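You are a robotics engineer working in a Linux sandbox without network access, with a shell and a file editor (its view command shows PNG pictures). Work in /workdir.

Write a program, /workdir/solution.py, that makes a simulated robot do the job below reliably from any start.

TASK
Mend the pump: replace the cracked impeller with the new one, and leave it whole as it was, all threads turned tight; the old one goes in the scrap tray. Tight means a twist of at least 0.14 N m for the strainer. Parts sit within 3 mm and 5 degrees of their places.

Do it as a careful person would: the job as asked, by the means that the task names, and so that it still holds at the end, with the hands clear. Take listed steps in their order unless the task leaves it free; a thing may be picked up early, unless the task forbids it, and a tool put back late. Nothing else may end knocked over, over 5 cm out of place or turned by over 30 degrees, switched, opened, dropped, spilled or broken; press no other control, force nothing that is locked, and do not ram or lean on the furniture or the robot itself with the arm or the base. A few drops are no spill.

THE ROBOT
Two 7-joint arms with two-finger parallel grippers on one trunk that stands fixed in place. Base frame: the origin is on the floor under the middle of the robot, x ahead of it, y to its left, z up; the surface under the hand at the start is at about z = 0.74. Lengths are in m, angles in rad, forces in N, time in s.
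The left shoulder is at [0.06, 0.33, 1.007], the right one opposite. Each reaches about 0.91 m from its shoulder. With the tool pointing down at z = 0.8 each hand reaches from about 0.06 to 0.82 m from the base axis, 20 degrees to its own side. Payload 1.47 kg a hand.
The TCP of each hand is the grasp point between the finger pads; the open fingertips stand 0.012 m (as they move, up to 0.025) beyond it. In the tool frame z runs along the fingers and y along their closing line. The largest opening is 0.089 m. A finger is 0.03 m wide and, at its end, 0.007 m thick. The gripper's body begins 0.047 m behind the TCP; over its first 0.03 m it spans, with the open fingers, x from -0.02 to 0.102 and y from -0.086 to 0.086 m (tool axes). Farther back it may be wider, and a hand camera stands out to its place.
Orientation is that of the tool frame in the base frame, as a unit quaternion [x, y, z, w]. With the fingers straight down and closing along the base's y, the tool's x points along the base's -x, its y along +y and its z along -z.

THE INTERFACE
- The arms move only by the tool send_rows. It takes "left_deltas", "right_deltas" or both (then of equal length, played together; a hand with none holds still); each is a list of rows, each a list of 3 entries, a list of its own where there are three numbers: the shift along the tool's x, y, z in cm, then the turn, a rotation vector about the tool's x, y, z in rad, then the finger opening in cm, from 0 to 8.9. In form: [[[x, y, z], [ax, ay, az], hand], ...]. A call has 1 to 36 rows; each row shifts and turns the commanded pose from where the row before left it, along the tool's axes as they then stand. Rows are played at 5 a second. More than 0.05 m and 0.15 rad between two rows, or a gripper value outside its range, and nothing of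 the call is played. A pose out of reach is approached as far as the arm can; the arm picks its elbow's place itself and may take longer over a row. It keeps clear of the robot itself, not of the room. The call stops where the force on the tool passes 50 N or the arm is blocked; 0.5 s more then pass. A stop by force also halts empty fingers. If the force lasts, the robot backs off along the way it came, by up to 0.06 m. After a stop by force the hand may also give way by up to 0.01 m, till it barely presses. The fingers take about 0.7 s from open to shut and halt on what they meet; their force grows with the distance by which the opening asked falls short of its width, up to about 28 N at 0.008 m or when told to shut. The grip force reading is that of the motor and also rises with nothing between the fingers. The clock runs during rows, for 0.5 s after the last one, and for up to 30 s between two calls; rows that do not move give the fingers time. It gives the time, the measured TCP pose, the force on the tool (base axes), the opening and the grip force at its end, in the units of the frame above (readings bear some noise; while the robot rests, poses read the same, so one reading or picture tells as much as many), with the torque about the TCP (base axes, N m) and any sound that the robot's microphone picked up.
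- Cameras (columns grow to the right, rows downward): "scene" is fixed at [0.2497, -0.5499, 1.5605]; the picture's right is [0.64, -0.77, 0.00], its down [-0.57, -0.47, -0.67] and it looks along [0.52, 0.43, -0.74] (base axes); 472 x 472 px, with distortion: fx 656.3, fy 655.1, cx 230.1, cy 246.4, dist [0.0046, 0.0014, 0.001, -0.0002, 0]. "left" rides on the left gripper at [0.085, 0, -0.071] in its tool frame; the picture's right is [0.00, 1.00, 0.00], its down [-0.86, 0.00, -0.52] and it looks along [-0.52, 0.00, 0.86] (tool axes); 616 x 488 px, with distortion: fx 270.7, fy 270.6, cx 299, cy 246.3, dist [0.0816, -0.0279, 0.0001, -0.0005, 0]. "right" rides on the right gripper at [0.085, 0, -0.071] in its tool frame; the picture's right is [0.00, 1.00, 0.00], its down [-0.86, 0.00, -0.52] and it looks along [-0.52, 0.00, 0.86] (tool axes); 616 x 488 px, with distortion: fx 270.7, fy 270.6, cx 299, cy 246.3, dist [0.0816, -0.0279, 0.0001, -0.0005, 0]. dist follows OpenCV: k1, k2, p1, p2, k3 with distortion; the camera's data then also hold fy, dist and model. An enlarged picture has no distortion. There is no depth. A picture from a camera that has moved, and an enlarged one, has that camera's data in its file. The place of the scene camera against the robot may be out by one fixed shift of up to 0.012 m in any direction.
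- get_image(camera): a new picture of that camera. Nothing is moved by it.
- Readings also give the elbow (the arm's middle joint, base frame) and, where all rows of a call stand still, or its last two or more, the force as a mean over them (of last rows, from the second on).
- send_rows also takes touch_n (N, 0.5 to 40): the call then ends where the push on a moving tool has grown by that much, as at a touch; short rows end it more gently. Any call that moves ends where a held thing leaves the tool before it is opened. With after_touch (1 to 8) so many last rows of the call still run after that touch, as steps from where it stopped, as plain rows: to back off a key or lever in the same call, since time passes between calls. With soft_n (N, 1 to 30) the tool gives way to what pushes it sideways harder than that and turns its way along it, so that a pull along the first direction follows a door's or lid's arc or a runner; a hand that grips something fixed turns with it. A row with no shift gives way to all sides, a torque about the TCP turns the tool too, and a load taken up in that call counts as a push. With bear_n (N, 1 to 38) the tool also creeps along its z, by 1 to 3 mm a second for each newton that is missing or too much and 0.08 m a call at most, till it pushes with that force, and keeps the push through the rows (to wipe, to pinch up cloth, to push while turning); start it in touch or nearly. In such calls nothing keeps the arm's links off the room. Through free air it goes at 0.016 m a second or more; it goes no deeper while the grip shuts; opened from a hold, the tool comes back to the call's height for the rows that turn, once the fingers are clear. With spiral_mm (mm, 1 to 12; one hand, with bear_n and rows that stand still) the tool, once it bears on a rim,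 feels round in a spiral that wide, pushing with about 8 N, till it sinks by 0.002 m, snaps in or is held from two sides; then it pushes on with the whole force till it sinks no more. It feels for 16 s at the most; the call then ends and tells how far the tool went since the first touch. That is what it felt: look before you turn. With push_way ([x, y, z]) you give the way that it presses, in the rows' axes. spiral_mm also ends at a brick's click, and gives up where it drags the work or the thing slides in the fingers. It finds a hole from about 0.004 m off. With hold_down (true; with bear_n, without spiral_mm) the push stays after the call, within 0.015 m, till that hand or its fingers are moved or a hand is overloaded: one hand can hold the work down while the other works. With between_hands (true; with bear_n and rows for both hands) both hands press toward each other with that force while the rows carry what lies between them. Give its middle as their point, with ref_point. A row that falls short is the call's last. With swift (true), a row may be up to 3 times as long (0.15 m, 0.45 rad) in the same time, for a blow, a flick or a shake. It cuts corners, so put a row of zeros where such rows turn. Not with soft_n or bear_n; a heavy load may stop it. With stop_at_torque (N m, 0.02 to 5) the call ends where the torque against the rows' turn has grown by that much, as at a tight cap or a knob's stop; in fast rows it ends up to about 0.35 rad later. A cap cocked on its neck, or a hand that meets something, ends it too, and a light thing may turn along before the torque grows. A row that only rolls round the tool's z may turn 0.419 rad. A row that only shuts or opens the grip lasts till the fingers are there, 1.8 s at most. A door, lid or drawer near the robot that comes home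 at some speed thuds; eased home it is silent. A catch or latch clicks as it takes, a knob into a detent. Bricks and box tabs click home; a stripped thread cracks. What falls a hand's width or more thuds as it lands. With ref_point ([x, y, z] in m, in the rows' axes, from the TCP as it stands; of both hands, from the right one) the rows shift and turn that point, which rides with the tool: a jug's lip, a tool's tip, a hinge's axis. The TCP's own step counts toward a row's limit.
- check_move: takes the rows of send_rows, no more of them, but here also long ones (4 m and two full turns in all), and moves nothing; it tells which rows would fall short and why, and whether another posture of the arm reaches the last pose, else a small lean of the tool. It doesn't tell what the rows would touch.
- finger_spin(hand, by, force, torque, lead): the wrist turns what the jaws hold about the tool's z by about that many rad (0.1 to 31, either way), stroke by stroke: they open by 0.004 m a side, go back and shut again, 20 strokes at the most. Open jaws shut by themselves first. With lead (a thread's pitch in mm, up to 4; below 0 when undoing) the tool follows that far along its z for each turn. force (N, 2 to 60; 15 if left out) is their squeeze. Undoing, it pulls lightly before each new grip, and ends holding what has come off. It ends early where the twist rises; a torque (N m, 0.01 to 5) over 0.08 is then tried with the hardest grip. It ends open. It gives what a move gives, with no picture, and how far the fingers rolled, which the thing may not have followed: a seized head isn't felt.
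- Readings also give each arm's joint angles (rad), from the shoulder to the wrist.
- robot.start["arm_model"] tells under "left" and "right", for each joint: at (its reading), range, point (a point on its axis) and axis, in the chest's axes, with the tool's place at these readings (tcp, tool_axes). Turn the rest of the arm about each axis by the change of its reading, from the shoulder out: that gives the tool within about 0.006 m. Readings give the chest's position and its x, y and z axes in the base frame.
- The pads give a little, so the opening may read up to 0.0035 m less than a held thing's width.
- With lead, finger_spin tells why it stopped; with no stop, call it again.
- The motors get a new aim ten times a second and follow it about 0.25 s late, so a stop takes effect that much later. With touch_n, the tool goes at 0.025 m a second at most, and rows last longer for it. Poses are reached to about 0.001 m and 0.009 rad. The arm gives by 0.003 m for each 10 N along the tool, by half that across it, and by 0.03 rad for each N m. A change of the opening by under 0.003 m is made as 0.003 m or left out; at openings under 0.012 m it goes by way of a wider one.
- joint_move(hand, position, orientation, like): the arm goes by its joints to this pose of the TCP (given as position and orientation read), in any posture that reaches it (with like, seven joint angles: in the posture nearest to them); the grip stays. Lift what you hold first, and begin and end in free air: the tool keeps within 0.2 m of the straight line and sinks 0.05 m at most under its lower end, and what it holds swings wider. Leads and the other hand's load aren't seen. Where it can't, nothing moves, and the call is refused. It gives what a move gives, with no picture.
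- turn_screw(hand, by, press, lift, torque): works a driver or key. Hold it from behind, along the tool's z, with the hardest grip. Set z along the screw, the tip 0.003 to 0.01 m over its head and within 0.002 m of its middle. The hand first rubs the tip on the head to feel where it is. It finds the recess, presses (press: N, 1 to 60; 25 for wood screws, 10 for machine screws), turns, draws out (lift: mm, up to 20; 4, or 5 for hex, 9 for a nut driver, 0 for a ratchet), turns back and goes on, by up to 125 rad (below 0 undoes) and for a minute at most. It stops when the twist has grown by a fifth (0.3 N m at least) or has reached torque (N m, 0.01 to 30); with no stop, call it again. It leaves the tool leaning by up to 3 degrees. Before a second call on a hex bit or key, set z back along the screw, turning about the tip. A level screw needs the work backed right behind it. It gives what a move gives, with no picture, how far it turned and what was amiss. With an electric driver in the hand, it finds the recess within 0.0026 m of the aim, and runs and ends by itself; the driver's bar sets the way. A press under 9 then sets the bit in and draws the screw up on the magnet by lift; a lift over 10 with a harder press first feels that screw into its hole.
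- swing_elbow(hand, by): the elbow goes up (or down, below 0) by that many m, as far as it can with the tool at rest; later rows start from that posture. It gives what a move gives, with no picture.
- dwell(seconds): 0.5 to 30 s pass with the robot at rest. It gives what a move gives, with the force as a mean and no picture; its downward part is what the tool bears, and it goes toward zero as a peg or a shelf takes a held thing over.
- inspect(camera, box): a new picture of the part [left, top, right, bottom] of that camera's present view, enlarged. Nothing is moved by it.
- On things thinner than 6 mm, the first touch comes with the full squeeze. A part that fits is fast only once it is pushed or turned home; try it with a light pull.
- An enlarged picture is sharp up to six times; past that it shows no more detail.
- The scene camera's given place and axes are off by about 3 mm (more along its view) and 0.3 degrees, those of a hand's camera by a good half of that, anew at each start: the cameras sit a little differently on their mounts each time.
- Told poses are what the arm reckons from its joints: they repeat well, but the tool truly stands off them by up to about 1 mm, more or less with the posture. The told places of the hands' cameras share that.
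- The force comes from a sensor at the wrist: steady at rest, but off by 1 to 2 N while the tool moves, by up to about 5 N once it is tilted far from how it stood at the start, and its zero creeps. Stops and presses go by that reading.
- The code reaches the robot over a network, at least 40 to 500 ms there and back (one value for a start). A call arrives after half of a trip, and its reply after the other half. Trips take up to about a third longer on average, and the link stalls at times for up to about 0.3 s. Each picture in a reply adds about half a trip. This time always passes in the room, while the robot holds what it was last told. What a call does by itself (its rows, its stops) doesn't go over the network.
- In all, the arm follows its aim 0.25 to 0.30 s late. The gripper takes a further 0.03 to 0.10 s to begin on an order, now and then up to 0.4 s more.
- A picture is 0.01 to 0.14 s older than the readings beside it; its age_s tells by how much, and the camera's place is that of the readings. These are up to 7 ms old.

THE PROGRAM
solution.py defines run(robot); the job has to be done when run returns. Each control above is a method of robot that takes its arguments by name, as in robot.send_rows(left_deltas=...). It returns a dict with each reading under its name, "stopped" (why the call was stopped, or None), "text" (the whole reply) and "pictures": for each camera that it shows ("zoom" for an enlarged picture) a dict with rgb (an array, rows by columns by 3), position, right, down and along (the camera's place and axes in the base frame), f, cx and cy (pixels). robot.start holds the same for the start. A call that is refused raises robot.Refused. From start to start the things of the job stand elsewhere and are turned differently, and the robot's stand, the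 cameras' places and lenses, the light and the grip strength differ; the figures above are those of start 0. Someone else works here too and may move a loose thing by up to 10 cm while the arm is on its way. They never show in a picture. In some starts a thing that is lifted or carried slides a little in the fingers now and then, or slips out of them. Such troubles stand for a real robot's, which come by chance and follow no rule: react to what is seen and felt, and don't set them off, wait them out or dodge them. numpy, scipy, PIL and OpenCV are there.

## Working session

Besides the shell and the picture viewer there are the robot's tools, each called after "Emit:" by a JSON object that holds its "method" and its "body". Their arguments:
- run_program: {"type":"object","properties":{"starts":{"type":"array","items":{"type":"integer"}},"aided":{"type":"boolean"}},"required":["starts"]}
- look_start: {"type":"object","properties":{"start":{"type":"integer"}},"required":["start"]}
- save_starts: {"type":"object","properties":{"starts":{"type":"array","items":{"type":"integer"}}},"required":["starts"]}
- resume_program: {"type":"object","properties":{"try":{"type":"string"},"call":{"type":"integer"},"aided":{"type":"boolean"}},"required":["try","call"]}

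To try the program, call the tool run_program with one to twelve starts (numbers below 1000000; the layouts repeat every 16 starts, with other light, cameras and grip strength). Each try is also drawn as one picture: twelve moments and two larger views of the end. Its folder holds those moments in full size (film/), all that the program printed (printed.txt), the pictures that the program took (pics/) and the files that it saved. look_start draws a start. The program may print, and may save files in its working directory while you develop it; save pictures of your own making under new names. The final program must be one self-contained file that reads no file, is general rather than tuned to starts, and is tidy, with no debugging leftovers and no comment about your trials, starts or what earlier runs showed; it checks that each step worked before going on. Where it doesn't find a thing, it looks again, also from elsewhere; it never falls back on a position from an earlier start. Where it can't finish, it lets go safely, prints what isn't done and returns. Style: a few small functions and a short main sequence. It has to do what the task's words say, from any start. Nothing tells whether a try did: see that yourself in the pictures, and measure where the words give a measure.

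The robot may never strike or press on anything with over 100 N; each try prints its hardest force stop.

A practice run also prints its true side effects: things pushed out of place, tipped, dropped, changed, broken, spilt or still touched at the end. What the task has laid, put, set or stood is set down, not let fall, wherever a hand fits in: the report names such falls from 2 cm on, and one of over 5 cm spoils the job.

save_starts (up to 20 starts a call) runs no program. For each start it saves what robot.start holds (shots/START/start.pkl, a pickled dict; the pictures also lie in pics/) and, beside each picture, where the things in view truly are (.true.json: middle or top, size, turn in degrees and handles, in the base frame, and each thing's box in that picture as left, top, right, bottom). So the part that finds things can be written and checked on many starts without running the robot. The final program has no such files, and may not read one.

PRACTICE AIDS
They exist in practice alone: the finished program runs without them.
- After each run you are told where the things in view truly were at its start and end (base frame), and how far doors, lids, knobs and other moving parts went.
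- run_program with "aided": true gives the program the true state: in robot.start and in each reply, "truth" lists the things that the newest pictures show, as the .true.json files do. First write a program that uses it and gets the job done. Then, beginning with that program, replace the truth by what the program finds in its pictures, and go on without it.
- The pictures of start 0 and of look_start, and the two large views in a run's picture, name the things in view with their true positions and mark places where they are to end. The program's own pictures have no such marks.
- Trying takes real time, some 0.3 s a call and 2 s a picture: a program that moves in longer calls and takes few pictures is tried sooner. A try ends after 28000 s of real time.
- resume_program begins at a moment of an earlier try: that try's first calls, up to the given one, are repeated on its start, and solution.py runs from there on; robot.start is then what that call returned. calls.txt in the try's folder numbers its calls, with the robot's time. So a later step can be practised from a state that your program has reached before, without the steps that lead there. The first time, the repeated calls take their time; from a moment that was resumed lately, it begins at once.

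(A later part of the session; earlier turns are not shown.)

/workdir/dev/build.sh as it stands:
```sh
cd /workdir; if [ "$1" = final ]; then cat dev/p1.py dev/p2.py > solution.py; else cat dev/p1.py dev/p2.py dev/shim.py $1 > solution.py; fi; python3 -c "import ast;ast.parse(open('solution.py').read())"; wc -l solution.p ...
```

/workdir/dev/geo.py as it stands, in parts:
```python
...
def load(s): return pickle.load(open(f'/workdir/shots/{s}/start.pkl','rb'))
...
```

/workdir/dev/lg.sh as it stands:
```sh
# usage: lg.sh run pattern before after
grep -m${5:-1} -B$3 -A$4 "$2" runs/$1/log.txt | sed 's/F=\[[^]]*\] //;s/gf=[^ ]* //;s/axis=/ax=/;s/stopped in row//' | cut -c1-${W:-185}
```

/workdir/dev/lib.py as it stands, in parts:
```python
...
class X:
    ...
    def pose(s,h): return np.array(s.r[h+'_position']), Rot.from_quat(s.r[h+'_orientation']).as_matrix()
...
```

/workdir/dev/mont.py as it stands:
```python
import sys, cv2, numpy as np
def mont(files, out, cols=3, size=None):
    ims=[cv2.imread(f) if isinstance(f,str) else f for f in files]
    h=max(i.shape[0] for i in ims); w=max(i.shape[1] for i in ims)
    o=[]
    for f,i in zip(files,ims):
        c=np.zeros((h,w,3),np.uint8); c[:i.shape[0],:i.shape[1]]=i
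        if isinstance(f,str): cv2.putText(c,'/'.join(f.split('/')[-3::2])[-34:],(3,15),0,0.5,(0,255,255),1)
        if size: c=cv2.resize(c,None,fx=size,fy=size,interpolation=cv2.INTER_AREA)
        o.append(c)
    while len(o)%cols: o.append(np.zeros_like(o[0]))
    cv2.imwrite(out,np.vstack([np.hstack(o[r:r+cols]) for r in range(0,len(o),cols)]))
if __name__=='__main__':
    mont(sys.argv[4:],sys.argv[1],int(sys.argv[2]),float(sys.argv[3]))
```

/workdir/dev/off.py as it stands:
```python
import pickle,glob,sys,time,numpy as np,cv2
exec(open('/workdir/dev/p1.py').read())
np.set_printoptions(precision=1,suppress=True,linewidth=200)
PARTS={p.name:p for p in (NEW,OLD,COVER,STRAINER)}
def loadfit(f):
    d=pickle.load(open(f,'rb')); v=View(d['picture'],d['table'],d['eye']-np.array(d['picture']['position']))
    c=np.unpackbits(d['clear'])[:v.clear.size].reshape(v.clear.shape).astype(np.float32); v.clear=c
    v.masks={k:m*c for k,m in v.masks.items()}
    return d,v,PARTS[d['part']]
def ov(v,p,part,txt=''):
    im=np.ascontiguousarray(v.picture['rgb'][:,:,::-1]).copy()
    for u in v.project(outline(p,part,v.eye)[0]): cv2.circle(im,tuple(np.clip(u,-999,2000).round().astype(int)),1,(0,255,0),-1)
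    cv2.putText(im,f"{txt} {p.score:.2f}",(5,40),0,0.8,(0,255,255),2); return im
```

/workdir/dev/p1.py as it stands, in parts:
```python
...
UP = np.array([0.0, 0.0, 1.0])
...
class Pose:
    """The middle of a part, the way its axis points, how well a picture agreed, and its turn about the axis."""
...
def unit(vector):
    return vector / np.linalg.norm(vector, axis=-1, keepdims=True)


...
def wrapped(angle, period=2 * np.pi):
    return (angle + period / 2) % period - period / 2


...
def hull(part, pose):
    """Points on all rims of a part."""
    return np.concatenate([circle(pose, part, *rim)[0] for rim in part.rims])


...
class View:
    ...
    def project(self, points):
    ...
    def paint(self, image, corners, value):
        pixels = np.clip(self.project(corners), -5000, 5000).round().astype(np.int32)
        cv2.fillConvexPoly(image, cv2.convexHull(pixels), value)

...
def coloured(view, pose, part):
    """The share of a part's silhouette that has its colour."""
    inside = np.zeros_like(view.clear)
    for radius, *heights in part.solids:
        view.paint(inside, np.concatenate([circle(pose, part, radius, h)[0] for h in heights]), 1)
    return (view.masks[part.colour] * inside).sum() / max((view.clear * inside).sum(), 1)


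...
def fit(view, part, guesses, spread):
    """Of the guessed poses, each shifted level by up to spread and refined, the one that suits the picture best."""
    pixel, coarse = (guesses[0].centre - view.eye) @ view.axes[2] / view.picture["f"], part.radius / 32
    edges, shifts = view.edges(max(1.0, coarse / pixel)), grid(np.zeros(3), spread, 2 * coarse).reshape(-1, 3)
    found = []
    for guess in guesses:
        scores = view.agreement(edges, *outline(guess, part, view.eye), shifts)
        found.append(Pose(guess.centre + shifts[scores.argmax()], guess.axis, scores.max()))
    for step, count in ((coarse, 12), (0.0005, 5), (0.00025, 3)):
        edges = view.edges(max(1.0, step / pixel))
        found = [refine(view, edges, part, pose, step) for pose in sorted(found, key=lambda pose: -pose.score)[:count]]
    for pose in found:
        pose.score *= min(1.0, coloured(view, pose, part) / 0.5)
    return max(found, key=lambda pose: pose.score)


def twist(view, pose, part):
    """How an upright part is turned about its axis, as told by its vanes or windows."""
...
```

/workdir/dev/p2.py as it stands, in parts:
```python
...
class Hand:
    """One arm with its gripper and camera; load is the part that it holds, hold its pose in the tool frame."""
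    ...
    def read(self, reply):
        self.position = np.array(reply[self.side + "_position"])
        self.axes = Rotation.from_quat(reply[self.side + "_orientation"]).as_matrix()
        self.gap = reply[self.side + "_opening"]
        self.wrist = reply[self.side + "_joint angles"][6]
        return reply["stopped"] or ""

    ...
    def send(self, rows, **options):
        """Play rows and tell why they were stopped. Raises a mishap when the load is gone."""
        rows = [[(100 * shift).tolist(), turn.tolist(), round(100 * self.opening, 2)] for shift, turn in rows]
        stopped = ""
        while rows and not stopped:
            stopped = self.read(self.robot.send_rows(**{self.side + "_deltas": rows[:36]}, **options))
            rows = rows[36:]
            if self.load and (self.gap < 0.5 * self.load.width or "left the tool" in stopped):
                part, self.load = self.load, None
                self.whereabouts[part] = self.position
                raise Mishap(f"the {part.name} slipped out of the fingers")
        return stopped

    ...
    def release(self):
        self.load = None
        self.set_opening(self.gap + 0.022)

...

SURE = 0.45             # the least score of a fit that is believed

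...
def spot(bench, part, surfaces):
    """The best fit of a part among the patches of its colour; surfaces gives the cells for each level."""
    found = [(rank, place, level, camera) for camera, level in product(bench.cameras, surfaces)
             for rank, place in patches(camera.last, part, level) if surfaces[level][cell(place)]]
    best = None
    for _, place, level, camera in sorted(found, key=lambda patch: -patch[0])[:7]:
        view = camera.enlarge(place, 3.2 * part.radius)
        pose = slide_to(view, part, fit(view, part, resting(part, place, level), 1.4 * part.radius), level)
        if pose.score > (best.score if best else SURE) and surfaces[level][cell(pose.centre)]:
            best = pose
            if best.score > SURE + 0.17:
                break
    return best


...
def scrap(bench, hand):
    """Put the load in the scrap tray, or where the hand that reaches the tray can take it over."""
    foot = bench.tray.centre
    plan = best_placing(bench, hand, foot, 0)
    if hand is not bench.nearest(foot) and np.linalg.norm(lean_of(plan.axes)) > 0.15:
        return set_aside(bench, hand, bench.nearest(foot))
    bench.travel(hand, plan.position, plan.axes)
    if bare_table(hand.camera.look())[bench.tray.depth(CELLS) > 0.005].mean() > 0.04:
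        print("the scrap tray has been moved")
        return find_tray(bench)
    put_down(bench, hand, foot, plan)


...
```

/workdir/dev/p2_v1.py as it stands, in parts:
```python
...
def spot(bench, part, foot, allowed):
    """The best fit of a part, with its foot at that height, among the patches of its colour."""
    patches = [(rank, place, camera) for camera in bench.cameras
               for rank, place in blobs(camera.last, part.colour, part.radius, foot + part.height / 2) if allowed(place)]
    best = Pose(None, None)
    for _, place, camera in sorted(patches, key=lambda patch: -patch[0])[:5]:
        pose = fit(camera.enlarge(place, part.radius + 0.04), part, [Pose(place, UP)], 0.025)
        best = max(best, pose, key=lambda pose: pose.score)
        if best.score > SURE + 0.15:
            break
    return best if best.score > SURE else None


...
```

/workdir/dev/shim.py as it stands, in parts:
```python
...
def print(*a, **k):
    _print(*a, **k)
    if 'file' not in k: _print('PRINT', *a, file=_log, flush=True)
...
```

```bash
cd /workdir && python3 - <<'E'
def sub(f, a, b):
    s = open(f).read(); assert s.count(a) == 1, (a, s.count(a)); open(f, 'w').write(s.replace(a, b))
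p1, p2 = 'dev/p1.py', 'dev/p2.py'
sub(p2, """                part, self.load = self.load, None
                self.whereabouts[part] = self.position
""", """                part = self.load
                self.whereabouts[part] = self.position
                self.release()
""")
sub(p2, "the scrap tray has been moved", "the scrap tray is not where it was thought to be")
E
tail -12 runs/017_start105/calls.txt; tail -14 runs/017_start105/log.txt | cut -c1-330
cat > solution.py <<'E'
import numpy as np
def run(robot):
    def go(rows, **k):
        r = robot.send_rows(right_deltas=rows, **k)
        t = [x for x in r.get('truth', []) if x['name'] == 'strainer']
        print(np.round(r['right_wrist_torque'], 3), r['right_opening'], round(r['right_joint angles'][6], 3), r['stopped'], r.get('heard'), [(x['yaw'], x['centre']) for x in t if 'yaw' in x])
    z = [0, 0, 0]
    go([[z, z, 7.0]] * 3)
    go([[z, z, 0]] * 5)
    for i in range(9): go([[z, [0, 0, 0.012], 0], [z, z, 0], [z, z, 0]])
    go([[z, z, 7.0]] * 4)
    go([[z, z, 0]] * 5)
    for i in range(12): go([[z, [0, 0, -0.012], 0], [z, z, 0], [z, z, 0]])
E
```

```text
140 348.9 s get_image
141 349.0 s inspect
142 351.2 s send_rows
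143 355.2 s send_rows
144 359.1 s send_rows
145 423.6 s finger_spin
146 443.2 s finger_spin
147 444.2 s send_rows
148 445.6 s send_rows
149 445.6 s get_image
150 445.7 s inspect
151 448.2 s send_rows
#139 t=349 close_up>screw_on>mount>let_go>rise r p=[ 0.6205 -0.0398  0.9579] yaw=-36 tilt=0.2 F=[-1.  -0.1  0. ] op=0.0803 gf=0.1 q=[ 0.2  0.6  0.5  1.3 -0.3  1.3 -1.9]  
    fit36 #141 strainer [ 0.619  -0.0403  0.8889] axis=[0. 0. 1.] score=0.70 err=[-0.9674 -0.3065 -0.1437] tilt=0
#142 t=351 close_up>screw_on>visit>cross>rise r p=[ 0.6204 -0.0398  0.9688] yaw=-36 tilt=0.2 F=[-0.9  0.   0. ] op=0.0803 gf=0.2 q=[ 0.2  0.6  0.5  1.2 -0.3  1.3 -1.9]  
#143 t=355 close_up>screw_on>visit>cross r p=[ 0.6191 -0.0408  0.9699] yaw=-152 tilt=0.0 F=[-1.   0.   0.1] op=0.0803 gf=0.1 q=[ 0.4  0.6  0.2  1.2 -0.1  1.3  0. ]  
#144 t=359 close_up>screw_on>visit>feel r p=[ 0.6194 -0.041   0.8911] yaw=-153 tilt=0.0 F=[-0.7  0.4  0.1] op=0.0803 gf=0.0 q=[ 0.4  0.6  0.1  1.4 -0.1  1.1  0.1]  
#145 t=424 close_up>screw_on>spin r p=[ 0.6195 -0.04    0.887 ] yaw=36 tilt=0.2 F=[-0.7  0.1 -0.2] op=0.0713 gf=0.1 q=[ 0.7  0.6 -0.4  1.4  0.2  1.1  2.9]  {'fingers rolled': 18.675, 'strokes': 7}
    truth #145 strainer [0.62, -0.04, 0.883] yaw=-117.0 tilt=0 z=[0.85, 0.915]
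#146 t=443 close_up>screw_on>spin r p=[ 0.6198 -0.0399  0.8872] yaw=-150 tilt=0.2 F=[-0.9  0.   0.1] op=0.0713 gf=0.1 q=[ 0.3  0.6  0.2  1.4 -0.1  1.1  0. ] STOP the twist at the wrist rose to the torque asked for {'fingers rolled': 0.017, 'strokes': 2}
    truth #146 strainer [0.62, -0.04, 0.883] yaw=-124.0 tilt=0 z=[0.85, 0.915]
#147 t=444 close_up>screw_on>let_go>release r p=[ 0.6198 -0.0399  0.8872] yaw=-150 tilt=0.2 F=[-0.9  0.   0. ] op=0.0889 gf=0.0 q=[ 0.3  0.6  0.2  1.4 -0.1  1.1  0. ]  
#148 t=446 close_up>screw_on>let_go>rise r p=[ 0.6193 -0.0398  0.958 ] yaw=-150 tilt=0.2 F=[-0.9  0.2 -0.5] op=0.0889 gf=0.1 q=[ 0.4  0.6  0.2  1.3 -0.1  1.3  0. ]  
    fit37 #150 strainer [ 0.6192 -0.0404  0.8822] axis=[ 0.01 -0.    1.  ] score=0.67 err=[-0.7632 -0.4332 -0.8137] tilt=0
PRINT The pump is mended.
#151 t=448 withdraw>rise r p=[ 0.6191 -0.0393  0.9999] yaw=-150 tilt=0.2 F=[-0.8  0.2 -0.3] op=0.0889 gf=0.1 q=[ 0.4  0.6  0.2  1.2 -0.1  1.4  0. ]  
```

Emit:
{"method": "resume_program", "body": {"try": "017_start105", "call": 146, "aided": true}}

```text
start 105: the program ran to its end; ended at 475 s after 25 calls; force stops 0; side effects: strainer is still touched; picture: runs/018_start105/film.png
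truly, at the start (base frame, m): new impeller middle [0.522, -0.332, 0.751], turned -113.0 degrees; pump cover middle [0.62, -0.04, 0.878], turned -90.0 degrees; strainer middle [0.62, -0.04, 0.883], turned -90.0 degrees; scrap tray top [0.589, 0.203, 0.744], turned -89.0 degrees; call insert middle [0.315, 0.12, 0.771], turned -86.0 degrees
truly, at the end (base frame, m): new impeller middle [0.62, -0.04, 0.879], turned -91.0 degrees; pump cover middle [0.619, -0.04, 0.878], turned -90.0 degrees; strainer middle [0.62, -0.04, 0.883], turned -120.0 degrees; cracked impeller middle [0.59, 0.2, 0.755], turned -74.0 degrees; scrap tray top [0.589, 0.203, 0.744], turned -89.0 degrees; leaflet middle [0.84, 0.076, 0.873], turned -88.0 degrees; scrap tray middle [0.589, 0.203, 0.751], turned -89.0 degrees; call insert middle [0.315, 0.12, 0.771], turned -86.0 degrees; mouthpiece middle [0.6, -0.44, 0.754], turned -90.0 degrees
[ 0.   -0.14  0.01] 0.0713 0.012 None None [(-124.0, [0.62, -0.04, 0.883])]
[-0.01 -0.12  0.  ] 0.0568 0.012 None None [(-124.0, [0.62, -0.04, 0.883])]
[ 0.   -0.1   0.19] 0.0568 0.014 None None [(-124.0, [0.62, -0.04, 0.883])]
[-0.05 -0.09  0.22] 0.0568 0.024 None None [(-124.0, [0.62, -0.04, 0.883])]
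[-0.06 -0.08  0.24] 0.0568 0.037 None None [(-125.0, [0.62, -0.04, 0.883])]
[-0.08 -0.11  0.23] 0.0568 0.047 None None [(-126.0, [0.62, -0.04, 0.883])]
[-0.02 -0.09  0.23] 0.0568 0.058 None None [(-126.0, [0.62, -0.04, 0.883])]
[-0.03 -0.11  0.55] 0.0572 0.061 None None [(-127.0, [0.62, -0.04, 0.883])]
[-0.05 -0.13  0.86] 0.0572 0.061 None None [(-127.0, [0.62, -0.04, 0.883])]
[-0.02 -0.12  1.12] 0.0572 0.07 None None [(-127.0, [0.62, -0.04, 0.883])]
[-0.06 -0.14  1.26] 0.0572 0.077 None None [(-127.0, [0.62, -0.04, 0.883])]
[ 0.01 -0.13  0.01] 0.0704 0.11 None None [(-126.0, [0.62, -0.04, 0.883])]
[ 0.04 -0.13  0.02] 0.0576 0.108 None None [(-126.0, [0.62, -0.04, 0.883])]
[ 0.02 -0.13 -0.22] 0.0576 0.106 None None [(-126.0, [0.62, -0.04, 0.883])]
[ 0.02 -0.12 -0.22] 0.0576 0.096 None None [(-126.0, [0.62, -0.04, 0.883])]
[ 0.01 -0.1  -0.24] 0.0576 0.086 None None [(-125.0, [0.62, -0.04, 0.883])]
[ 0.02 -0.07 -0.23] 0.0576 0.075 None None [(-125.0, [0.62, -0.04, 0.883])]
[ 0.   -0.06 -0.23] 0.0576 0.061 None None [(-124.0, [0.62, -0.04, 0.883])]
[ 0.01 -0.1  -0.21] 0.0576 0.051 None None [(-123.0, [0.62, -0.04, 0.883])]
[ 0.18 -0.17 -0.24] 0.0576 0.033 None None [(-122.0, [0.62, -0.04, 0.883])]
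[ 0.04 -0.08 -0.21] 0.0576 0.023 None None [(-122.0, [0.62, -0.04, 0.883])]
[ 0.15 -0.11 -0.21] 0.0576 0.012 None None [(-121.0, [0.62, -0.04, 0.883])]
[ 0.06 -0.1  -0.21] 0.0576 0.002 None None [(-121.0, [0.62, -0.04, 0.883])]
[ 0.02 -0.12 -0.22] 0.0576 -0.007 None None [(-120.0, [0.62, -0.04, 0.883])]
[-0.03 -0.14 -0.21] 0.0576 -0.017 None None [(-120.0, [0.62, -0.04, 0.883])]
```

```bash
cd /workdir && cat > dev/tight.py <<'E'

# ======== development only: breakaway twist ========
_spin = Hand.spin
def _probing(self, angle, **options):
    s = _spin(self, angle, **options)
    if 'torque asked for' in s:
        z = [0, 0, 0]; go = lambda rows: self.robot.send_rows(**{self.side + '_deltas': rows})[self.side + '_wrist_torque'][2]
        t0 = go([[z, z, 0]] * 5)
        ts = [go([[z, [0, 0, -0.02], 0], [z, z, 0], [z, z, 0]]) for _ in range(3)]
        tf = [go([[z, [0, 0, 0.02], 0], [z, z, 0], [z, z, 0]]) for _ in range(3)]
        t1 = go([[z, z, 7.1]] * 4)
        print('BREAKAWAY', t0, ts, tf, t1)
    return s
Hand.spin = _probing
E
sh dev/build.sh dev/tight.py
```

```text
1095 solution.py
```

Emit:
{"method": "run_program", "body": {"starts": [104,112,113,114,115,116,117,118,119,120,121,122], "aided": true}}

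```text
start 104: the program ran to its end; ended at 688 s after 217 calls; force stops 0; side effects: none; picture: runs/019_start104/film.png
truly, at the start (base frame, m): new impeller middle [0.714, -0.151, 0.751], turned -175.0 degrees; pump cover middle [0.62, -0.09, 0.878], turned -90.0 degrees; strainer middle [0.62, -0.09, 0.883], turned -90.0 degrees; scrap tray top [0.666, 0.08, 0.744], turned -86.0 degrees; call insert middle [0.315, 0.07, 0.771], turned -86.0 degrees
truly, at the end (base frame, m): new impeller middle [0.62, -0.091, 0.879], turned -150.0 degrees; pump cover middle [0.621, -0.09, 0.878], turned -89.0 degrees; strainer middle [0.62, -0.09, 0.883], turned -88.0 degrees; cracked impeller middle [0.668, 0.08, 0.755], turned -78.0 degrees; scrap tray top [0.666, 0.08, 0.744], turned -86.0 degrees; scrap tray middle [0.666, 0.08, 0.751], turned -86.0 degrees; leaflet middle [0.905, -0.069, 0.873], turned -90.0 degrees; call insert middle [0.315, 0.07, 0.771], turned -86.0 degrees
the new impeller is not where it was thought to be; trying again
the new impeller is not where it was thought to be; trying again
the new impeller slipped out of the fingers; trying again
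BREAKAWAY 0.0 [-0.24, -0.23, -0.22] [0.2, 0.24, 0.21] 0.0
The pump is mended.

start 112: the program ran to its end; ended at 610 s after 195 calls; force stops 0; side effects: none; picture: runs/019_start112/film.png
truly, at the start (base frame, m): new impeller middle [0.631, -0.296, 0.751], turned -70.0 degrees; pump cover middle [0.67, -0.14, 0.878], turned -90.0 degrees; strainer middle [0.67, -0.14, 0.883], turned -90.0 degrees; scrap tray top [0.608, 0.043, 0.744], turned -125.0 degrees; call insert middle [0.365, 0.02, 0.771], turned -86.0 degrees; scrap tray middle [0.608, 0.043, 0.751], turned -125.0 degrees
truly, at the end (base frame, m): pump cover middle [0.67, -0.14, 0.878], turned -136.0 degrees; strainer middle [0.67, -0.14, 0.883], turned -52.0 degrees; cracked impeller middle [0.607, 0.04, 0.755], turned -70.0 degrees; scrap tray top [0.608, 0.043, 0.744], turned -125.0 degrees; leaflet middle [0.832, -0.237, 0.873], turned -95.0 degrees; scrap tray middle [0.608, 0.043, 0.751], turned -125.0 degrees; call insert middle [0.365, 0.02, 0.771], turned -86.0 degrees
the pump cover slipped out of the fingers; trying again
BREAKAWAY -0.02 [-0.25, -0.25, -0.23] [0.2, 0.21, 0.23] -0.01
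The pump is mended.

start 113: the program ran to its end; ended at 647 s after 206 calls; force stops 0; side effects: none; picture: runs/019_start113/film.png
truly, at the start (base frame, m): new impeller middle [0.43, -0.098, 0.751], turned -15.0 degrees; pump cover middle [0.62, -0.04, 0.878], turned -90.0 degrees; strainer middle [0.62, -0.04, 0.883], turned -90.0 degrees; scrap tray top [0.642, 0.169, 0.744], turned -109.0 degrees; call insert middle [0.315, 0.12, 0.771], turned -86.0 degrees; scrap tray middle [0.642, 0.169, 0.751], turned -109.0 degrees
truly, at the end (base frame, m): pump cover middle [0.62, -0.04, 0.878], turned -91.0 degrees; strainer middle [0.62, -0.04, 0.883], turned -155.0 degrees; cracked impeller middle [0.638, 0.171, 0.755], turned -57.0 degrees; scrap tray top [0.642, 0.169, 0.744], turned -109.0 degrees; scrap tray middle [0.642, 0.169, 0.751], turned -109.0 degrees; leaflet middle [0.929, -0.112, 0.873], turned -80.0 degrees; call insert middle [0.315, 0.12, 0.771], turned -86.0 degrees
the cracked impeller is not where it was thought to be; trying again
the strainer slipped out of the fingers; trying again
BREAKAWAY 0.0 [-0.25, -0.25, -0.22] [0.24, 0.24, 0.25] 0.0
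The pump is mended.

start 114: the program ran to its end; ended at 520 s after 162 calls; force stops 0; side effects: none; picture: runs/019_start114/film.png
truly, at the start (base frame, m): new impeller middle [0.546, -0.161, 0.751], turned -167.0 degrees; pump cover middle [0.67, -0.04, 0.878], turned -90.0 degrees; strainer middle [0.67, -0.04, 0.883], turned -90.0 degrees; scrap tray top [0.601, 0.125, 0.744], turned -101.0 degrees; call insert middle [0.365, 0.12, 0.771], turned -86.0 degrees; scrap tray middle [0.601, 0.125, 0.751], turned -101.0 degrees
truly, at the end (base frame, m): pump cover middle [0.67, -0.04, 0.878], turned 89.0 degrees; strainer middle [0.67, -0.04, 0.883], turned -42.0 degrees; cracked impeller middle [0.598, 0.126, 0.755], turned -77.0 degrees; scrap tray top [0.601, 0.125, 0.744], turned -101.0 degrees; leaflet middle [0.875, -0.136, 0.873], turned -79.0 degrees; scrap tray middle [0.601, 0.125, 0.751], turned -101.0 degrees; call insert middle [0.365, 0.12, 0.771], turned -86.0 degrees
BREAKAWAY 0.0 [-0.25, -0.24, -0.23] [0.21, 0.22, 0.24] 0.0
The pump is mended.

start 115: the program ran to its end; ended at 545 s after 177 calls; force stops 0; side effects: none; picture: runs/019_start115/film.png
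truly, at the start (base frame, m): new impeller middle [0.624, -0.273, 0.751], turned 6.0 degrees; pump cover middle [0.62, -0.04, 0.878], turned -90.0 degrees; strainer middle [0.62, -0.04, 0.883], turned -90.0 degrees; scrap tray top [0.695, 0.165, 0.744], turned -76.0 degrees; call insert middle [0.315, 0.12, 0.771], turned -86.0 degrees; scrap tray middle [0.695, 0.165, 0.751], turned -76.0 degrees; mouthpiece middle [0.6, -0.44, 0.754], turned -90.0 degrees
truly, at the end (base frame, m): pump cover middle [0.621, -0.04, 0.878], turned -94.0 degrees; strainer middle [0.62, -0.04, 0.883], turned -9.0 degrees; cracked impeller middle [0.695, 0.165, 0.755], turned -84.0 degrees; scrap tray top [0.695, 0.165, 0.744], turned -76.0 degrees; scrap tray middle [0.695, 0.165, 0.751], turned -76.0 degrees; leaflet middle [0.905, 0.065, 0.873], turned -81.0 degrees; call insert middle [0.315, 0.12, 0.771], turned -86.0 degrees
BREAKAWAY 0.0 [-0.19, -0.17, -0.23] [0.15, 0.22, 0.23] -0.01
The pump is mended.

start 116: the program ran to its end; ended at 562 s after 173 calls; force stops 0; side effects: none; picture: runs/019_start116/film.png
truly, at the start (base frame, m): new impeller middle [0.473, -0.183, 0.751], turned -25.0 degrees; pump cover middle [0.67, -0.14, 0.878], turned -90.0 degrees; strainer middle [0.67, -0.14, 0.883], turned -90.0 degrees; scrap tray top [0.693, 0.069, 0.744], turned -51.0 degrees; call insert middle [0.365, 0.02, 0.771], turned -86.0 degrees
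truly, at the end (base frame, m): pump cover middle [0.67, -0.141, 0.878], turned -91.0 degrees; strainer middle [0.67, -0.14, 0.883], turned 73.0 degrees; cracked impeller middle [0.692, 0.066, 0.755], turned 180.0 degrees; scrap tray top [0.693, 0.069, 0.744], turned -51.0 degrees; leaflet middle [0.924, -0.145, 0.873], turned -94.0 degrees; scrap tray middle [0.693, 0.069, 0.751], turned -51.0 degrees; call insert middle [0.365, 0.02, 0.771], turned -86.0 degrees
the new impeller is not where it was thought to be; trying again
BREAKAWAY 0.02 [-0.24, -0.24, -0.23] [0.23, 0.24, 0.26] 0.01
The pump is mended.

start 117: the program ran to its end; ended at 720 s after 231 calls; force stops 0; side effects: none; picture: runs/019_start117/film.png
truly, at the start (base frame, m): new impeller middle [0.741, -0.034, 0.751], turned -9.0 degrees; pump cover middle [0.62, -0.04, 0.878], turned -90.0 degrees; strainer middle [0.62, -0.04, 0.883], turned -90.0 degrees; scrap tray top [0.74, 0.15, 0.744], turned -80.0 degrees; call insert middle [0.315, 0.12, 0.771], turned -86.0 degrees
truly, at the end (base frame, m): pump cover middle [0.62, -0.04, 0.878], turned -126.0 degrees; strainer middle [0.62, -0.04, 0.883], turned -172.0 degrees; cracked impeller middle [0.734, 0.147, 0.757], turned 28.0 degrees; scrap tray top [0.74, 0.15, 0.744], turned -80.0 degrees; scrap tray middle [0.74, 0.15, 0.751], turned -80.0 degrees; leaflet middle [0.927, 0.019, 0.873], turned -88.0 degrees; call insert middle [0.315, 0.12, 0.771], turned -86.0 degrees
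the cracked impeller slipped out of the fingers; trying again
the pump cover is not where it was thought to be; trying again
BREAKAWAY 0.01 [-0.25, -0.25, -0.23] [0.2, 0.21, 0.23] -0.02
The pump is mended.

start 118: the program ran to its end; ended at 628 s after 178 calls; force stops 0; side effects: none; picture: runs/019_start118/film.png
truly, at the start (base frame, m): new impeller middle [0.652, -0.196, 0.751], turned 161.0 degrees; pump cover middle [0.57, 0.01, 0.878], turned -90.0 degrees; strainer middle [0.57, 0.01, 0.883], turned -90.0 degrees; scrap tray top [0.556, 0.198, 0.744], turned -67.0 degrees; call insert middle [0.265, 0.17, 0.771], turned -86.0 degrees; scrap tray middle [0.556, 0.198, 0.751], turned -67.0 degrees
truly, at the end (base frame, m): new impeller middle [0.57, 0.01, 0.879], turned 150.0 degrees; pump cover middle [0.57, 0.009, 0.878], turned -91.0 degrees; strainer middle [0.57, 0.01, 0.883], turned -61.0 degrees; cracked impeller middle [0.554, 0.198, 0.755], turned -53.0 degrees; scrap tray top [0.556, 0.198, 0.744], turned -67.0 degrees; leaflet middle [0.786, 0.095, 0.873], turned -90.0 degrees; scrap tray middle [0.556, 0.198, 0.751], turned -67.0 degrees; call insert middle [0.265, 0.17, 0.771], turned -86.0 degrees
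the left hand met something on its way down; trying again
BREAKAWAY 0.02 [-0.21, -0.23, -0.22] [0.25, 0.24, 0.25] 0.02
The pump is mended.

start 119: the program ran to its end; ended at 516 s after 164 calls; force stops 0; side effects: none; picture: runs/019_start119/film.png
truly, at the start (base frame, m): new impeller middle [0.594, -0.134, 0.751], turned -106.0 degrees; pump cover middle [0.62, 0.06, 0.878], turned -90.0 degrees; strainer middle [0.62, 0.06, 0.883], turned -90.0 degrees; scrap tray top [0.676, 0.309, 0.744], turned -67.0 degrees; call insert middle [0.315, 0.22, 0.771], turned -86.0 degrees
truly, at the end (base frame, m): pump cover middle [0.621, 0.06, 0.878], turned -90.0 degrees; strainer middle [0.62, 0.06, 0.883], turned 18.0 degrees; cracked impeller middle [0.685, 0.286, 0.755], turned -10.0 degrees; scrap tray top [0.676, 0.309, 0.744], turned -67.0 degrees; leaflet middle [0.892, 0.042, 0.873], turned -79.0 degrees; scrap tray middle [0.676, 0.309, 0.751], turned -67.0 degrees; call insert middle [0.315, 0.22, 0.771], turned -86.0 degrees; call barrel middle [0.57, -0.42, 0.776], turned -90.0 degrees
BREAKAWAY 0.01 [-0.22, -0.22, -0.24] [0.24, 0.25, 0.23] 0.01
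The pump is mended.

start 120: the program ran to its end; ended at 615 s after 184 calls; force stops 0; side effects: none; picture: runs/019_start120/film.png
truly, at the start (base frame, m): new impeller middle [0.714, -0.151, 0.751], turned -175.0 degrees; pump cover middle [0.62, -0.09, 0.878], turned -90.0 degrees; strainer middle [0.62, -0.09, 0.883], turned -90.0 degrees; scrap tray top [0.666, 0.08, 0.744], turned -86.0 degrees; call insert middle [0.315, 0.07, 0.771], turned -86.0 degrees; mouthpiece middle [0.6, -0.49, 0.754], turned -90.0 degrees; call barrel middle [0.57, -0.57, 0.776], turned -90.0 degrees
truly, at the end (base frame, m): pump cover middle [0.619, -0.09, 0.878], turned -90.0 degrees; strainer middle [0.62, -0.09, 0.883], turned -87.0 degrees; cracked impeller middle [0.664, 0.082, 0.755], turned -78.0 degrees; scrap tray top [0.666, 0.08, 0.744], turned -86.0 degrees; scrap tray middle [0.666, 0.08, 0.751], turned -86.0 degrees; leaflet middle [0.905, -0.069, 0.873], turned -90.0 degrees; call insert middle [0.315, 0.07, 0.771], turned -86.0 degrees
BREAKAWAY 0.01 [-0.24, -0.19, -0.21] [0.18, 0.27, 0.24] 0.02
The pump is mended.

start 121: the program ran to its end; ended at 514 s after 160 calls; force stops 0; side effects: none; picture: runs/019_start121/film.png
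truly, at the start (base frame, m): new impeller middle [0.522, -0.332, 0.751], turned -113.0 degrees; pump cover middle [0.62, -0.04, 0.878], turned -90.0 degrees; strainer middle [0.62, -0.04, 0.883], turned -90.0 degrees; scrap tray top [0.589, 0.203, 0.744], turned -89.0 degrees; call insert middle [0.315, 0.12, 0.771], turned -86.0 degrees; scrap tray middle [0.589, 0.203, 0.751], turned -89.0 degrees
truly, at the end (base frame, m): pump cover middle [0.62, -0.04, 0.878], turned -90.0 degrees; strainer middle [0.62, -0.04, 0.883], turned -122.0 degrees; cracked impeller middle [0.586, 0.199, 0.755], turned -72.0 degrees; scrap tray top [0.589, 0.203, 0.744], turned -89.0 degrees; leaflet middle [0.84, 0.076, 0.873], turned -88.0 degrees; scrap tray middle [0.589, 0.203, 0.751], turned -89.0 degrees; call insert middle [0.315, 0.12, 0.771], turned -86.0 degrees
BREAKAWAY 0.01 [-0.23, -0.23, -0.19] [0.2, 0.21, 0.24] 0.0
The pump is mended.

start 122: the program ran to its end; ended at 653 s after 179 calls; force stops 0; side effects: none; picture: runs/019_start122/film.png
truly, at the start (base frame, m): new impeller middle [0.604, -0.221, 0.751], turned 23.0 degrees; pump cover middle [0.62, -0.09, 0.878], turned -90.0 degrees; strainer middle [0.62, -0.09, 0.883], turned -90.0 degrees; scrap tray top [0.678, 0.12, 0.744], turned -90.0 degrees; call insert middle [0.315, 0.07, 0.771], turned -86.0 degrees
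truly, at the end (base frame, m): pump cover middle [0.62, -0.089, 0.878], turned 134.0 degrees; strainer middle [0.62, -0.09, 0.883], turned -88.0 degrees; cracked impeller middle [0.677, 0.118, 0.755], turned -54.0 degrees; scrap tray top [0.678, 0.12, 0.744], turned -90.0 degrees; scrap tray middle [0.678, 0.12, 0.751], turned -90.0 degrees; leaflet middle [0.923, -0.053, 0.873], turned -103.0 degrees; call insert middle [0.315, 0.07, 0.771], turned -86.0 degrees
BREAKAWAY 0.02 [-0.23, -0.23, -0.24] [0.23, 0.24, 0.26] 0.01
The pump is mended.
```

```bash
cd /workdir && grep "truth.*pump cover\|PRINT\|fit.*pump cover" runs/019_start117/log.txt | cut -c1-120 | tail -24; W=200 sh dev/lg.sh 019_start118 "met something" 5 4
```

```text
    truth #53 pump cover [0.5, 0.091, 0.756] yaw=-85.0 tilt=0 z=[0.74, 0.773]
    fit12 #56 pump cover [0.4992 0.092  0.7567] axis=[0.   0.02 1.  ] score=0.84 err=[-0.7629  0.9515  0.6807] tilt=0
PRINT the cracked impeller slipped out of the fingers; trying again
    truth #103 pump cover [0.494, 0.096, 0.756] yaw=-87.0 tilt=0 z=[0.74, 0.773]
    truth #164 pump cover [0.492, 0.15, 0.756] yaw=-87.0 tilt=0 z=[0.74, 0.773]
    truth #165 pump cover [0.492, 0.153, 0.756] yaw=-87.0 tilt=0 z=[0.74, 0.773]
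    fit39 #166 pump cover [0.5004 0.1135 0.7594] axis=[ 0.37 -0.93  0.07] score=0.00 err=[  8.409  -39.4684   3.4487] ti
PRINT the pump cover is not where it was thought to be; trying again
    fit40 #171 pump cover [0.4918 0.154  0.756 ] axis=[-0.01  0.    1.  ] score=0.86 err=[-0.1507  1.0339 -0.0104] tilt=
    fit41 #174 pump cover [0.4919 0.154  0.7574] axis=[-0.  0.  1.] score=0.86 err=[-0.1401  0.9821  1.3833] tilt=0
    fit42 #177 pump cover [0.4921 0.1541 0.7564] axis=[0. 0. 1.] score=0.85 err=[0.0535 1.1195 0.4236] tilt=0
    truth #179 pump cover [0.492, 0.154, 0.757] yaw=-87.0 tilt=0 z=[0.74, 0.773]
    truth #180 pump cover [0.492, 0.154, 0.797] yaw=-87.0 tilt=0 z=[0.781, 0.814]
    fit43 #182 pump cover [0.4924 0.1551 0.797 ] axis=[0. 0. 1.] score=0.84 err=[0.3889 1.0888 0.0334] tilt=0
    fit44 #182 pump cover [0.4924 0.1551 0.7971] axis=[0. 0. 1.] score=0.84 err=[0.3641 1.0761 0.0646] tilt=0
    truth #183 pump cover [0.62, -0.039, 0.925] yaw=-126.0 tilt=0 z=[0.908, 0.942]
    fit45 #185 pump cover [ 0.6196 -0.038   0.925 ] axis=[-0.   -0.01  1.  ] score=0.87 err=[-0.3664  1.0164  0.023 ] ti
    fit46 #185 pump cover [ 0.6197 -0.038   0.925 ] axis=[-0.   -0.01  1.  ] score=0.87 err=[-0.3363  0.9814  0.0079] ti
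    truth #187 pump cover [0.62, -0.039, 0.889] yaw=-126.0 tilt=0 z=[0.872, 0.905]
    truth #188 pump cover [0.62, -0.04, 0.879] yaw=-126.0 tilt=0 z=[0.862, 0.895]
    truth #189 pump cover [0.62, -0.04, 0.878] yaw=-126.0 tilt=0 z=[0.862, 0.895]
    fit47 #192 pump cover [ 0.6192 -0.0388  0.8783] axis=[0.01 0.   1.  ] score=0.85 err=[-0.7688  1.2136  0.2781] tilt=
PRINT BREAKAWAY 0.01 [-0.25, -0.25, -0.23] [0.2, 0.21, 0.23] -0.02
PRINT The pump is mended.
#85 t=305 put_on>pick>approach>visit>cross>rise l p=[0.6945 0.1671 1.0632] yaw=0 tilt=25.1 op=0.06 q=[ 0.5  0.3 -0.3  1.6 -0.1  0.9 -2.8]  
#86 t=313 put_on>pick>approach>visit>cross l p=[0.7072 0.1729 1.0674] yaw=-144 tilt=21.1 op=0.06 q=[ 0.4  0.7 -0.6  1.   0.7  1.5  0.6]  
#87 t=316 put_on>pick>approach>visit>cross l p=[0.7106 0.174  1.0682] yaw=-91 tilt=25.4 op=0.06 q=[ 0.3  0.8 -0.6  0.7  0.9  1.7  1.6]  
#88 t=324 put_on>pick>approach>visit>feel l p=[0.7102 0.1728 0.888 ] yaw=-90 tilt=25.3 op=0.06 q=[ 0.5  0.8 -0.6  1.2  0.9  1.3  1.3]  
#89 t=326 put_on>pick>approach>visit>feel l p=[0.7109 0.1735 0.8723] yaw=-90 tilt=25.2 op=0.06 q=[ 0.5  0.8 -0.6  1.3  0.9  1.3  1.3] STOP  6 (left hand): the force on the tool changed by as much as w
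PRINT the left hand met something on its way down; trying again
#90 t=328 put_on>find>viewpoints>rise l p=[0.7104 0.1738 0.9604] yaw=-90 tilt=25.2 op=0.06 q=[ 0.4  0.8 -0.6  1.1  0.8  1.4  1.4]  
    truth #91 call barrel [0.52, -0.47, 0.776] yaw=-90.0 tilt=0 z=[0.74, 0.812]
    fit21 #94 new impeller [ 0.6526 -0.1951  0.7509] ax=[ 0.01 -0.01  1.  ] score=0.75 err=[ 0.589   0.9327 -0.0798] tilt=0
#95 t=337 put_on>find>cross>rise l p=[0.7102 0.1732 1.0677] yaw=-90 tilt=25.2 op=0.06 q=[ 0.3  0.8 -0.5  0.7  0.8  1.7  1.6]  
```

```bash
cd /workdir && W=150 sh dev/lg.sh 019_start118 "^#85 " 9 0; R=runs/019_start118; python3 dev/mont.py dev/m.png 3 0.8 $R/fit17.jpg $R/fit18.jpg $R/fit19.jpg $R/fit20.jpg $R/fit21.jpg $R/pics/000_scene.png
```

```text
    truth #71 cracked impeller [0.554, 0.198, 0.755] yaw=-53.0 tilt=0 z=[0.744, 0.767]
#72 t=264 throw_out>scrap>put_down>let_go>rise r p=[0.5521 0.1962 0.8095] yaw=7 tilt=1.7 op=0.0369 q=[ 0.6  1.2  0.6  0.7 -0.5  1.3 -2.3]  
    fit17 #74 cracked impeller [0.5542 0.1957 0.7538] ax=[0.01 0.   1.  ] score=0.70 err=[ 0.1801 -2.3073 -1.215 ] tilt=0
#75 t=274 put_on>find>viewpoints>rise r p=[0.5532 0.1962 0.9609] yaw=7 tilt=7.5 op=0.0369 q=[ 0.6  1.   0.6  0.7 -0.5  1.4 -2.3]  
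    fit18 #79 new impeller [0.37   0.0625 0.7554] ax=[ 0.84  0.52 -0.15] score=0.41 err=[-282.0316  258.4675    4.4375] tilt=0
    fit19 #80 new impeller [0.6896 0.1679 0.7593] ax=[-0.78 -0.   -0.63] score=0.64 err=[ 37.6227 363.9191   8.3188] tilt=0
#81 t=292 put_on>find>cross r p=[ 0.2974 -0.3579  1.1213] yaw=-36 tilt=0.3 op=0.0369 q=[-0.3 -0.8  0.1  2.2  0.1  1.7 -2.7]  
#82 t=298 put_on>find>cross l p=[0.6946 0.1668 1.0494] yaw=-0 tilt=25.0 op=0.06 q=[ 0.5  0.3 -0.3  1.6 -0.1  0.8 -2.8]  
    fit20 #84 new impeller [0.7099 0.1743 0.759 ] ax=[ 0.01  1.   -0.01] score=0.48 err=[ 57.8801 370.2809   8.0123] tilt=0
#85 t=305 put_on>pick>approach>visit>cross>rise l p=[0.6945 0.1671 1.0632] yaw=0 tilt=25.1 op=0.06 q=[ 0.5  0.3 -0.3  1.6 -0.1  0.9 -2.8]  
```

View /workdir/dev/m.png

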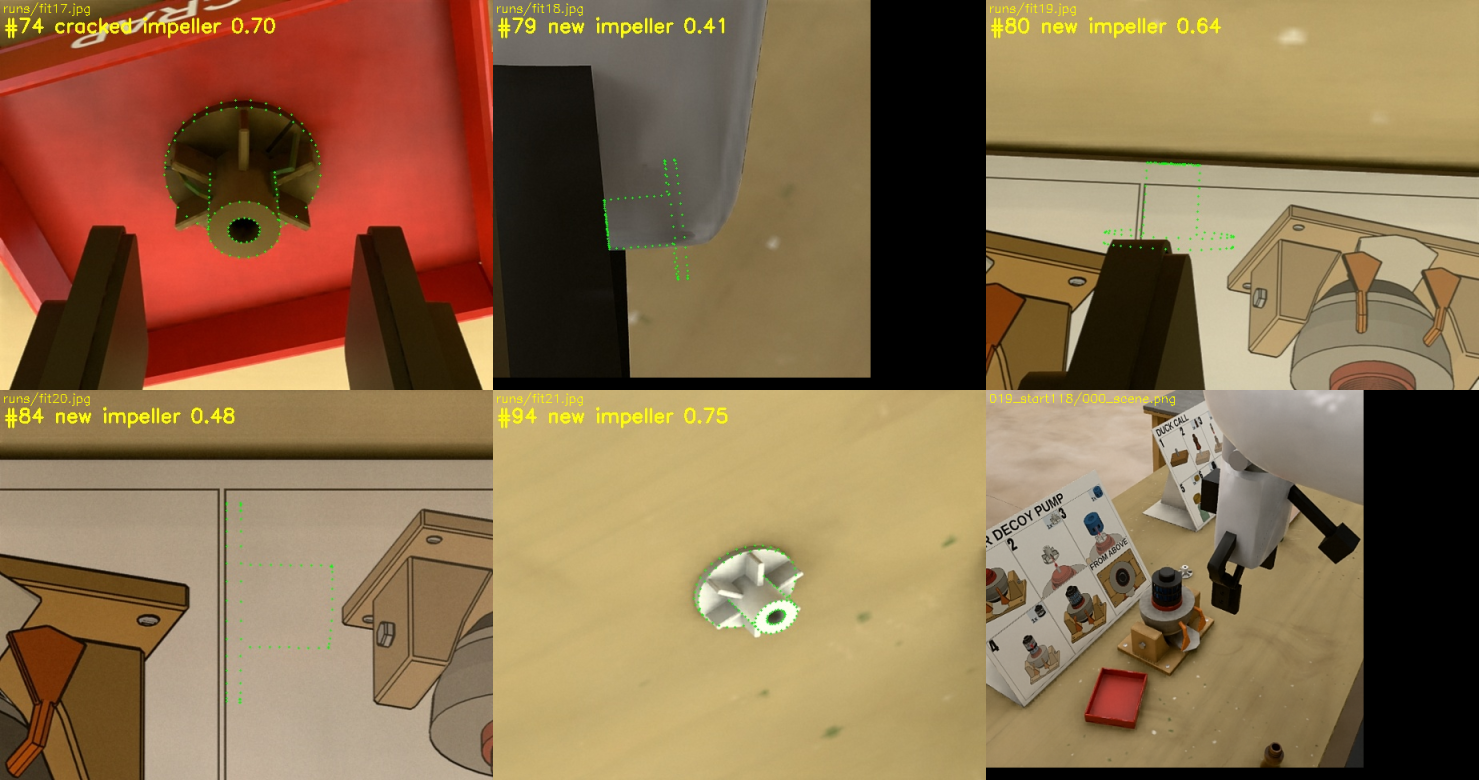

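```bash
cd /workdir && cat > dev/t12.py <<'E'
exec(open('/workdir/dev/off.py').read())
cv2.setNumThreads(1)
def feats(v,p,part):
    a=np.zeros_like(v.clear); b=np.zeros_like(v.clear); h=hull(part,p)
    v.paint(b,p.centre+1.45*(h-p.centre),1); v.paint(b,p.centre+1.1*(h-p.centre),0)
    out=(v.masks[part.colour]*b).sum()/max((v.clear*b).sum(),1)
    return coloured(v,p,part),out,abs(p.axis@unit(p.centre-v.eye))
R=[]; k=int(sys.argv[1])
for f in sorted(glob.glob('runs/01[3-9]_*/fit*.pkl'))[k::2]:
    d=pickle.load(open(f,'rb'))
    if d['truth'] is None or d['found'][2]<0.42 or len(d['guesses']) in (1,39): continue
    d,v,part=loadfit(f); p=Pose(*d['found'])
    u=v.project(np.array([p.centre,d['truth']['centre']])); px=(p.centre-v.eye)@v.axes[2]/v.picture['f']
    R.append((f[5:-4],part.name,np.linalg.norm(u[0]-u[1])*px,p.score,*feats(v,p,part),abs(np.degrees(p.tilt)-d['truth']['tilt'])))
pickle.dump(R,open(f'/tmp/t12_{k}.pkl','wb'))
E
cat > dev/t13.py <<'E'
import pickle,numpy as np
R=sum((pickle.load(open(f'/tmp/t12_{k}.pkl','rb')) for k in (0,1)),[])
pc=lambda x,q: np.round(100*np.percentile(x,q)).astype(int) if len(x) else '-'
for name in sorted({r[1] for r in R}):
    T=np.array([r[3:7] for r in R if r[1]==name and r[2]<0.006 and r[7]<15]); F=np.array([r[3:7] for r in R if r[1]==name and r[2]>0.03]).reshape(-1,4)
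    print(name,len(T),len(F))
    for lab,X in (('true ',T),('false',F)):
        q=[0,2,10,50,90,98,100]
        print('  ',lab,'score',pc(X[:,0],q),'in',pc(X[:,1],q),'\n         out',pc(X[:,2],q),'in-out',pc(X[:,1]-X[:,2],q),'face',pc(X[:,3],q))
E
export OMP_NUM_THREADS=1 OPENBLAS_NUM_THREADS=1; (timeout 560 python3 dev/t12.py 0 & timeout 560 python3 dev/t12.py 1; wait); python3 dev/t13.py
```

```text
cracked impeller 162 176
   true  score [43 61 65 71 80 82 84] in [43 50 60 86 94 96 99] 
         out [ 0  0  0  1 59 81 96] in-out [-2  9 30 75 89 94 95] face [  6  29  78  82  96 100 100]
   false score [42 42 43 49 58 61 62] in [37 41 49 57 85 96 98] 
         out [ 0  0  0 15 48 69 77] in-out [-16  -6  13  44  64  69  80] face [  0   1   2  90  98 100 100]
new impeller 206 13
   true  score [47 67 70 76 83 86 88] in [36 46 56 88 97 98 98] 
         out [ 0  0  0  1 27 30 33] in-out [ 3 36 45 87 96 97 98] face [68 72 81 83 96 97 99]
   false score [42 42 43 51 65 68 68] in [ 47  49  57  90 100 100 100] 
         out [16 17 25 60 79 90 93] in-out [-1  1  8 20 49 68 74] face [  1   1   1   3   5  77 100]
pump cover 221 0
   true  score [69 80 83 87 88 92 93] in [68 74 80 83 85 91 93] 
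         out [0 0 0 0 0 0 1] in-out [68 74 80 83 85 91 93] face [  6  21  75  84  89  99 100]
   false score - in - 
         out - in-out - face -
strainer 374 3
   true  score [59 64 67 72 76 78 85] in [54 70 82 88 93 95 97] 
         out [ 0  0  0  0  3  6 11] in-out [54 70 81 87 92 95 97] face [  7  70  85  87  87  93 100]
   false score [42 42 43 46 53 55 55] in [33 34 39 59 84 89 90] 
         out [ 0  2  9 47 52 54 54] in-out [12 13 16 33 36 36 36] face [  3   3   4   5  81  96 100]
```

```bash
cd /workdir && python3 - <<'E'
def sub(f, a, b):
    s = open(f).read(); assert s.count(a) == 1, (a, s.count(a)); open(f, 'w').write(s.replace(a, b))
p1, p2 = 'dev/p1.py', 'dev/p2.py'
sub(p1, """        pose.score *= min(1.0, coloured(view, pose, part) / 0.5)
""", """        facing = abs(pose.axis @ unit(pose.centre - view.eye))     # seen edge-on, any straight lines would fit
        pose.score *= min(1.0, 2 * coloured(view, pose, part)) * min(1.0, 0.6 + 2 * facing)
""")
sub(p2, "SURE = 0.45 ", "SURE = 0.5  ")
sub(p2, "SURE + 0.17", "SURE + 0.15")
E
cat > dev/t14.py <<'E'
exec(open('/workdir/dev/off.py').read())
cv2.setNumThreads(1)
E={}
for f in sorted(glob.glob('runs/01[79]_*/fit*.pkl')):
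    d=pickle.load(open(f,'rb'))
    if d['truth'] is None or d['part']=='strainer' or d['found'][2]<0.55 or len(d['guesses']) not in (42,78) or d['truth']['tilt']>3: continue
    d,v,part=loadfit(f); p=Pose(d['found'][0],UP)
    e=np.degrees(wrapped(twist(v,p,part)-np.radians(d['truth']['yaw']),2*np.pi/part.repeats))
    E.setdefault((part.name,p.centre[2]>0.83),[]).append((e,f[5:-4],np.linalg.norm(p.centre-v.eye)))
for k,L in E.items():
    e=np.array([x[0] for x in L]); m=np.median(e); print(k,len(e),np.percentile(e,[0,5,50,95,100]),[(round(a),b,round(c,2)) for a,b,c in L if abs(a-m)>3.5][:12])
E
OMP_NUM_THREADS=1 timeout 570 python3 dev/t14.py
```

```text
('pump cover', np.True_) 48 [-1.  -0.8  0.   0.8  0.8] []
('pump cover', np.False_) 52 [-1.5 -0.8  0.   0.8  1.2] []
('cracked impeller', np.True_) 24 [-1.  -0.8 -0.  -0.  -0. ] []
('cracked impeller', np.False_) 37 [-1. -1. -0.  0.  0.] []
('new impeller', np.False_) 64 [-15.  -1.   0.   1.   1.] [(-15, '019_start104/fit25', np.float64(0.35))]
('new impeller', np.True_) 24 [-1.  -1.   0.   0.9  1. ] []
```

```bash
cd /workdir && grep "^#\(4[0-9]\|17[89]\|18[0-9]\) \|truth #4[0-9] pump\|fit.* #4[0-9] " runs/019_start117/log.txt | sed 's/F=.*//' | cut -c1-130
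```

```text
#40 t=180 take_off>pick>approach>visit>cross>rise r p=[ 0.5004 -0.1547  0.9012] yaw=-7 tilt=0.4 
#41 t=182 take_off>pick>approach>visit>cross r p=[ 0.6192 -0.0383  0.9436] yaw=-13 tilt=0.4 
#42 t=183 take_off>pick>approach>visit>feel r p=[ 0.6202 -0.0397  0.9394] yaw=-13 tilt=0.3 
    fit9 #44 pump cover [ 0.6196 -0.0391  0.8788] axis=[0.01 0.   1.  ] score=0.86 err=[-0.3542  0.9313  0.8057] tilt=0
#45 t=189 take_off>pick>feel r p=[ 0.6198 -0.0391  0.8959] yaw=-12 tilt=0.3 
#46 t=191 take_off>pick r p=[ 0.6198 -0.0394  0.8961] yaw=-12 tilt=0.3 
    truth #46 pump cover [0.62, -0.04, 0.879] yaw=-90.0 tilt=0 z=[0.862, 0.895]
#47 t=193 take_off>pick>rise r p=[ 0.6196 -0.0393  0.9366] yaw=-12 tilt=0.3 
    truth #47 pump cover [0.62, -0.039, 0.919] yaw=-89.0 tilt=0 z=[0.902, 0.935]
    truth #48 pump cover [0.62, -0.04, 0.919] yaw=-90.0 tilt=0 z=[0.902, 0.935]
    fit10 #49 pump cover [ 0.6198 -0.0388  0.9186] axis=[-0.    0.01  1.  ] score=0.83 err=[-0.2183  1.1685 -0.4402] tilt=0
    fit11 #49 pump cover [ 0.6198 -0.0388  0.9186] axis=[-0.    0.01  1.  ] score=0.83 err=[-0.2253  1.1596 -0.4496] tilt=0
#178 t=512 put_on>pick>feel r p=[0.4916 0.1543 0.7747] yaw=-3 tilt=0.5 
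#179 t=514 put_on>pick r p=[0.4916 0.1543 0.7748] yaw=-4 tilt=0.5 
#180 t=516 put_on>pick>rise r p=[0.4919 0.1542 0.8152] yaw=-4 tilt=0.4 
#183 t=523 put_on>mount>cross r p=[ 0.6193 -0.0385  0.9431] yaw=-51 tilt=0.0 
#186 t=526 put_on>mount>feel r p=[ 0.6193 -0.0385  0.943 ] yaw=-51 tilt=0.2 
#187 t=534 put_on>mount>feel r p=[ 0.6195 -0.0383  0.9068] yaw=-51 tilt=0.2 
#188 t=537 put_on>mount>feel r p=[ 0.6194 -0.0393  0.8967] yaw=-51 tilt=0.1 
#189 t=539 put_on>mount>let_go>release r p=[ 0.6192 -0.0393  0.8967] yaw=-51 tilt=0.1 
```

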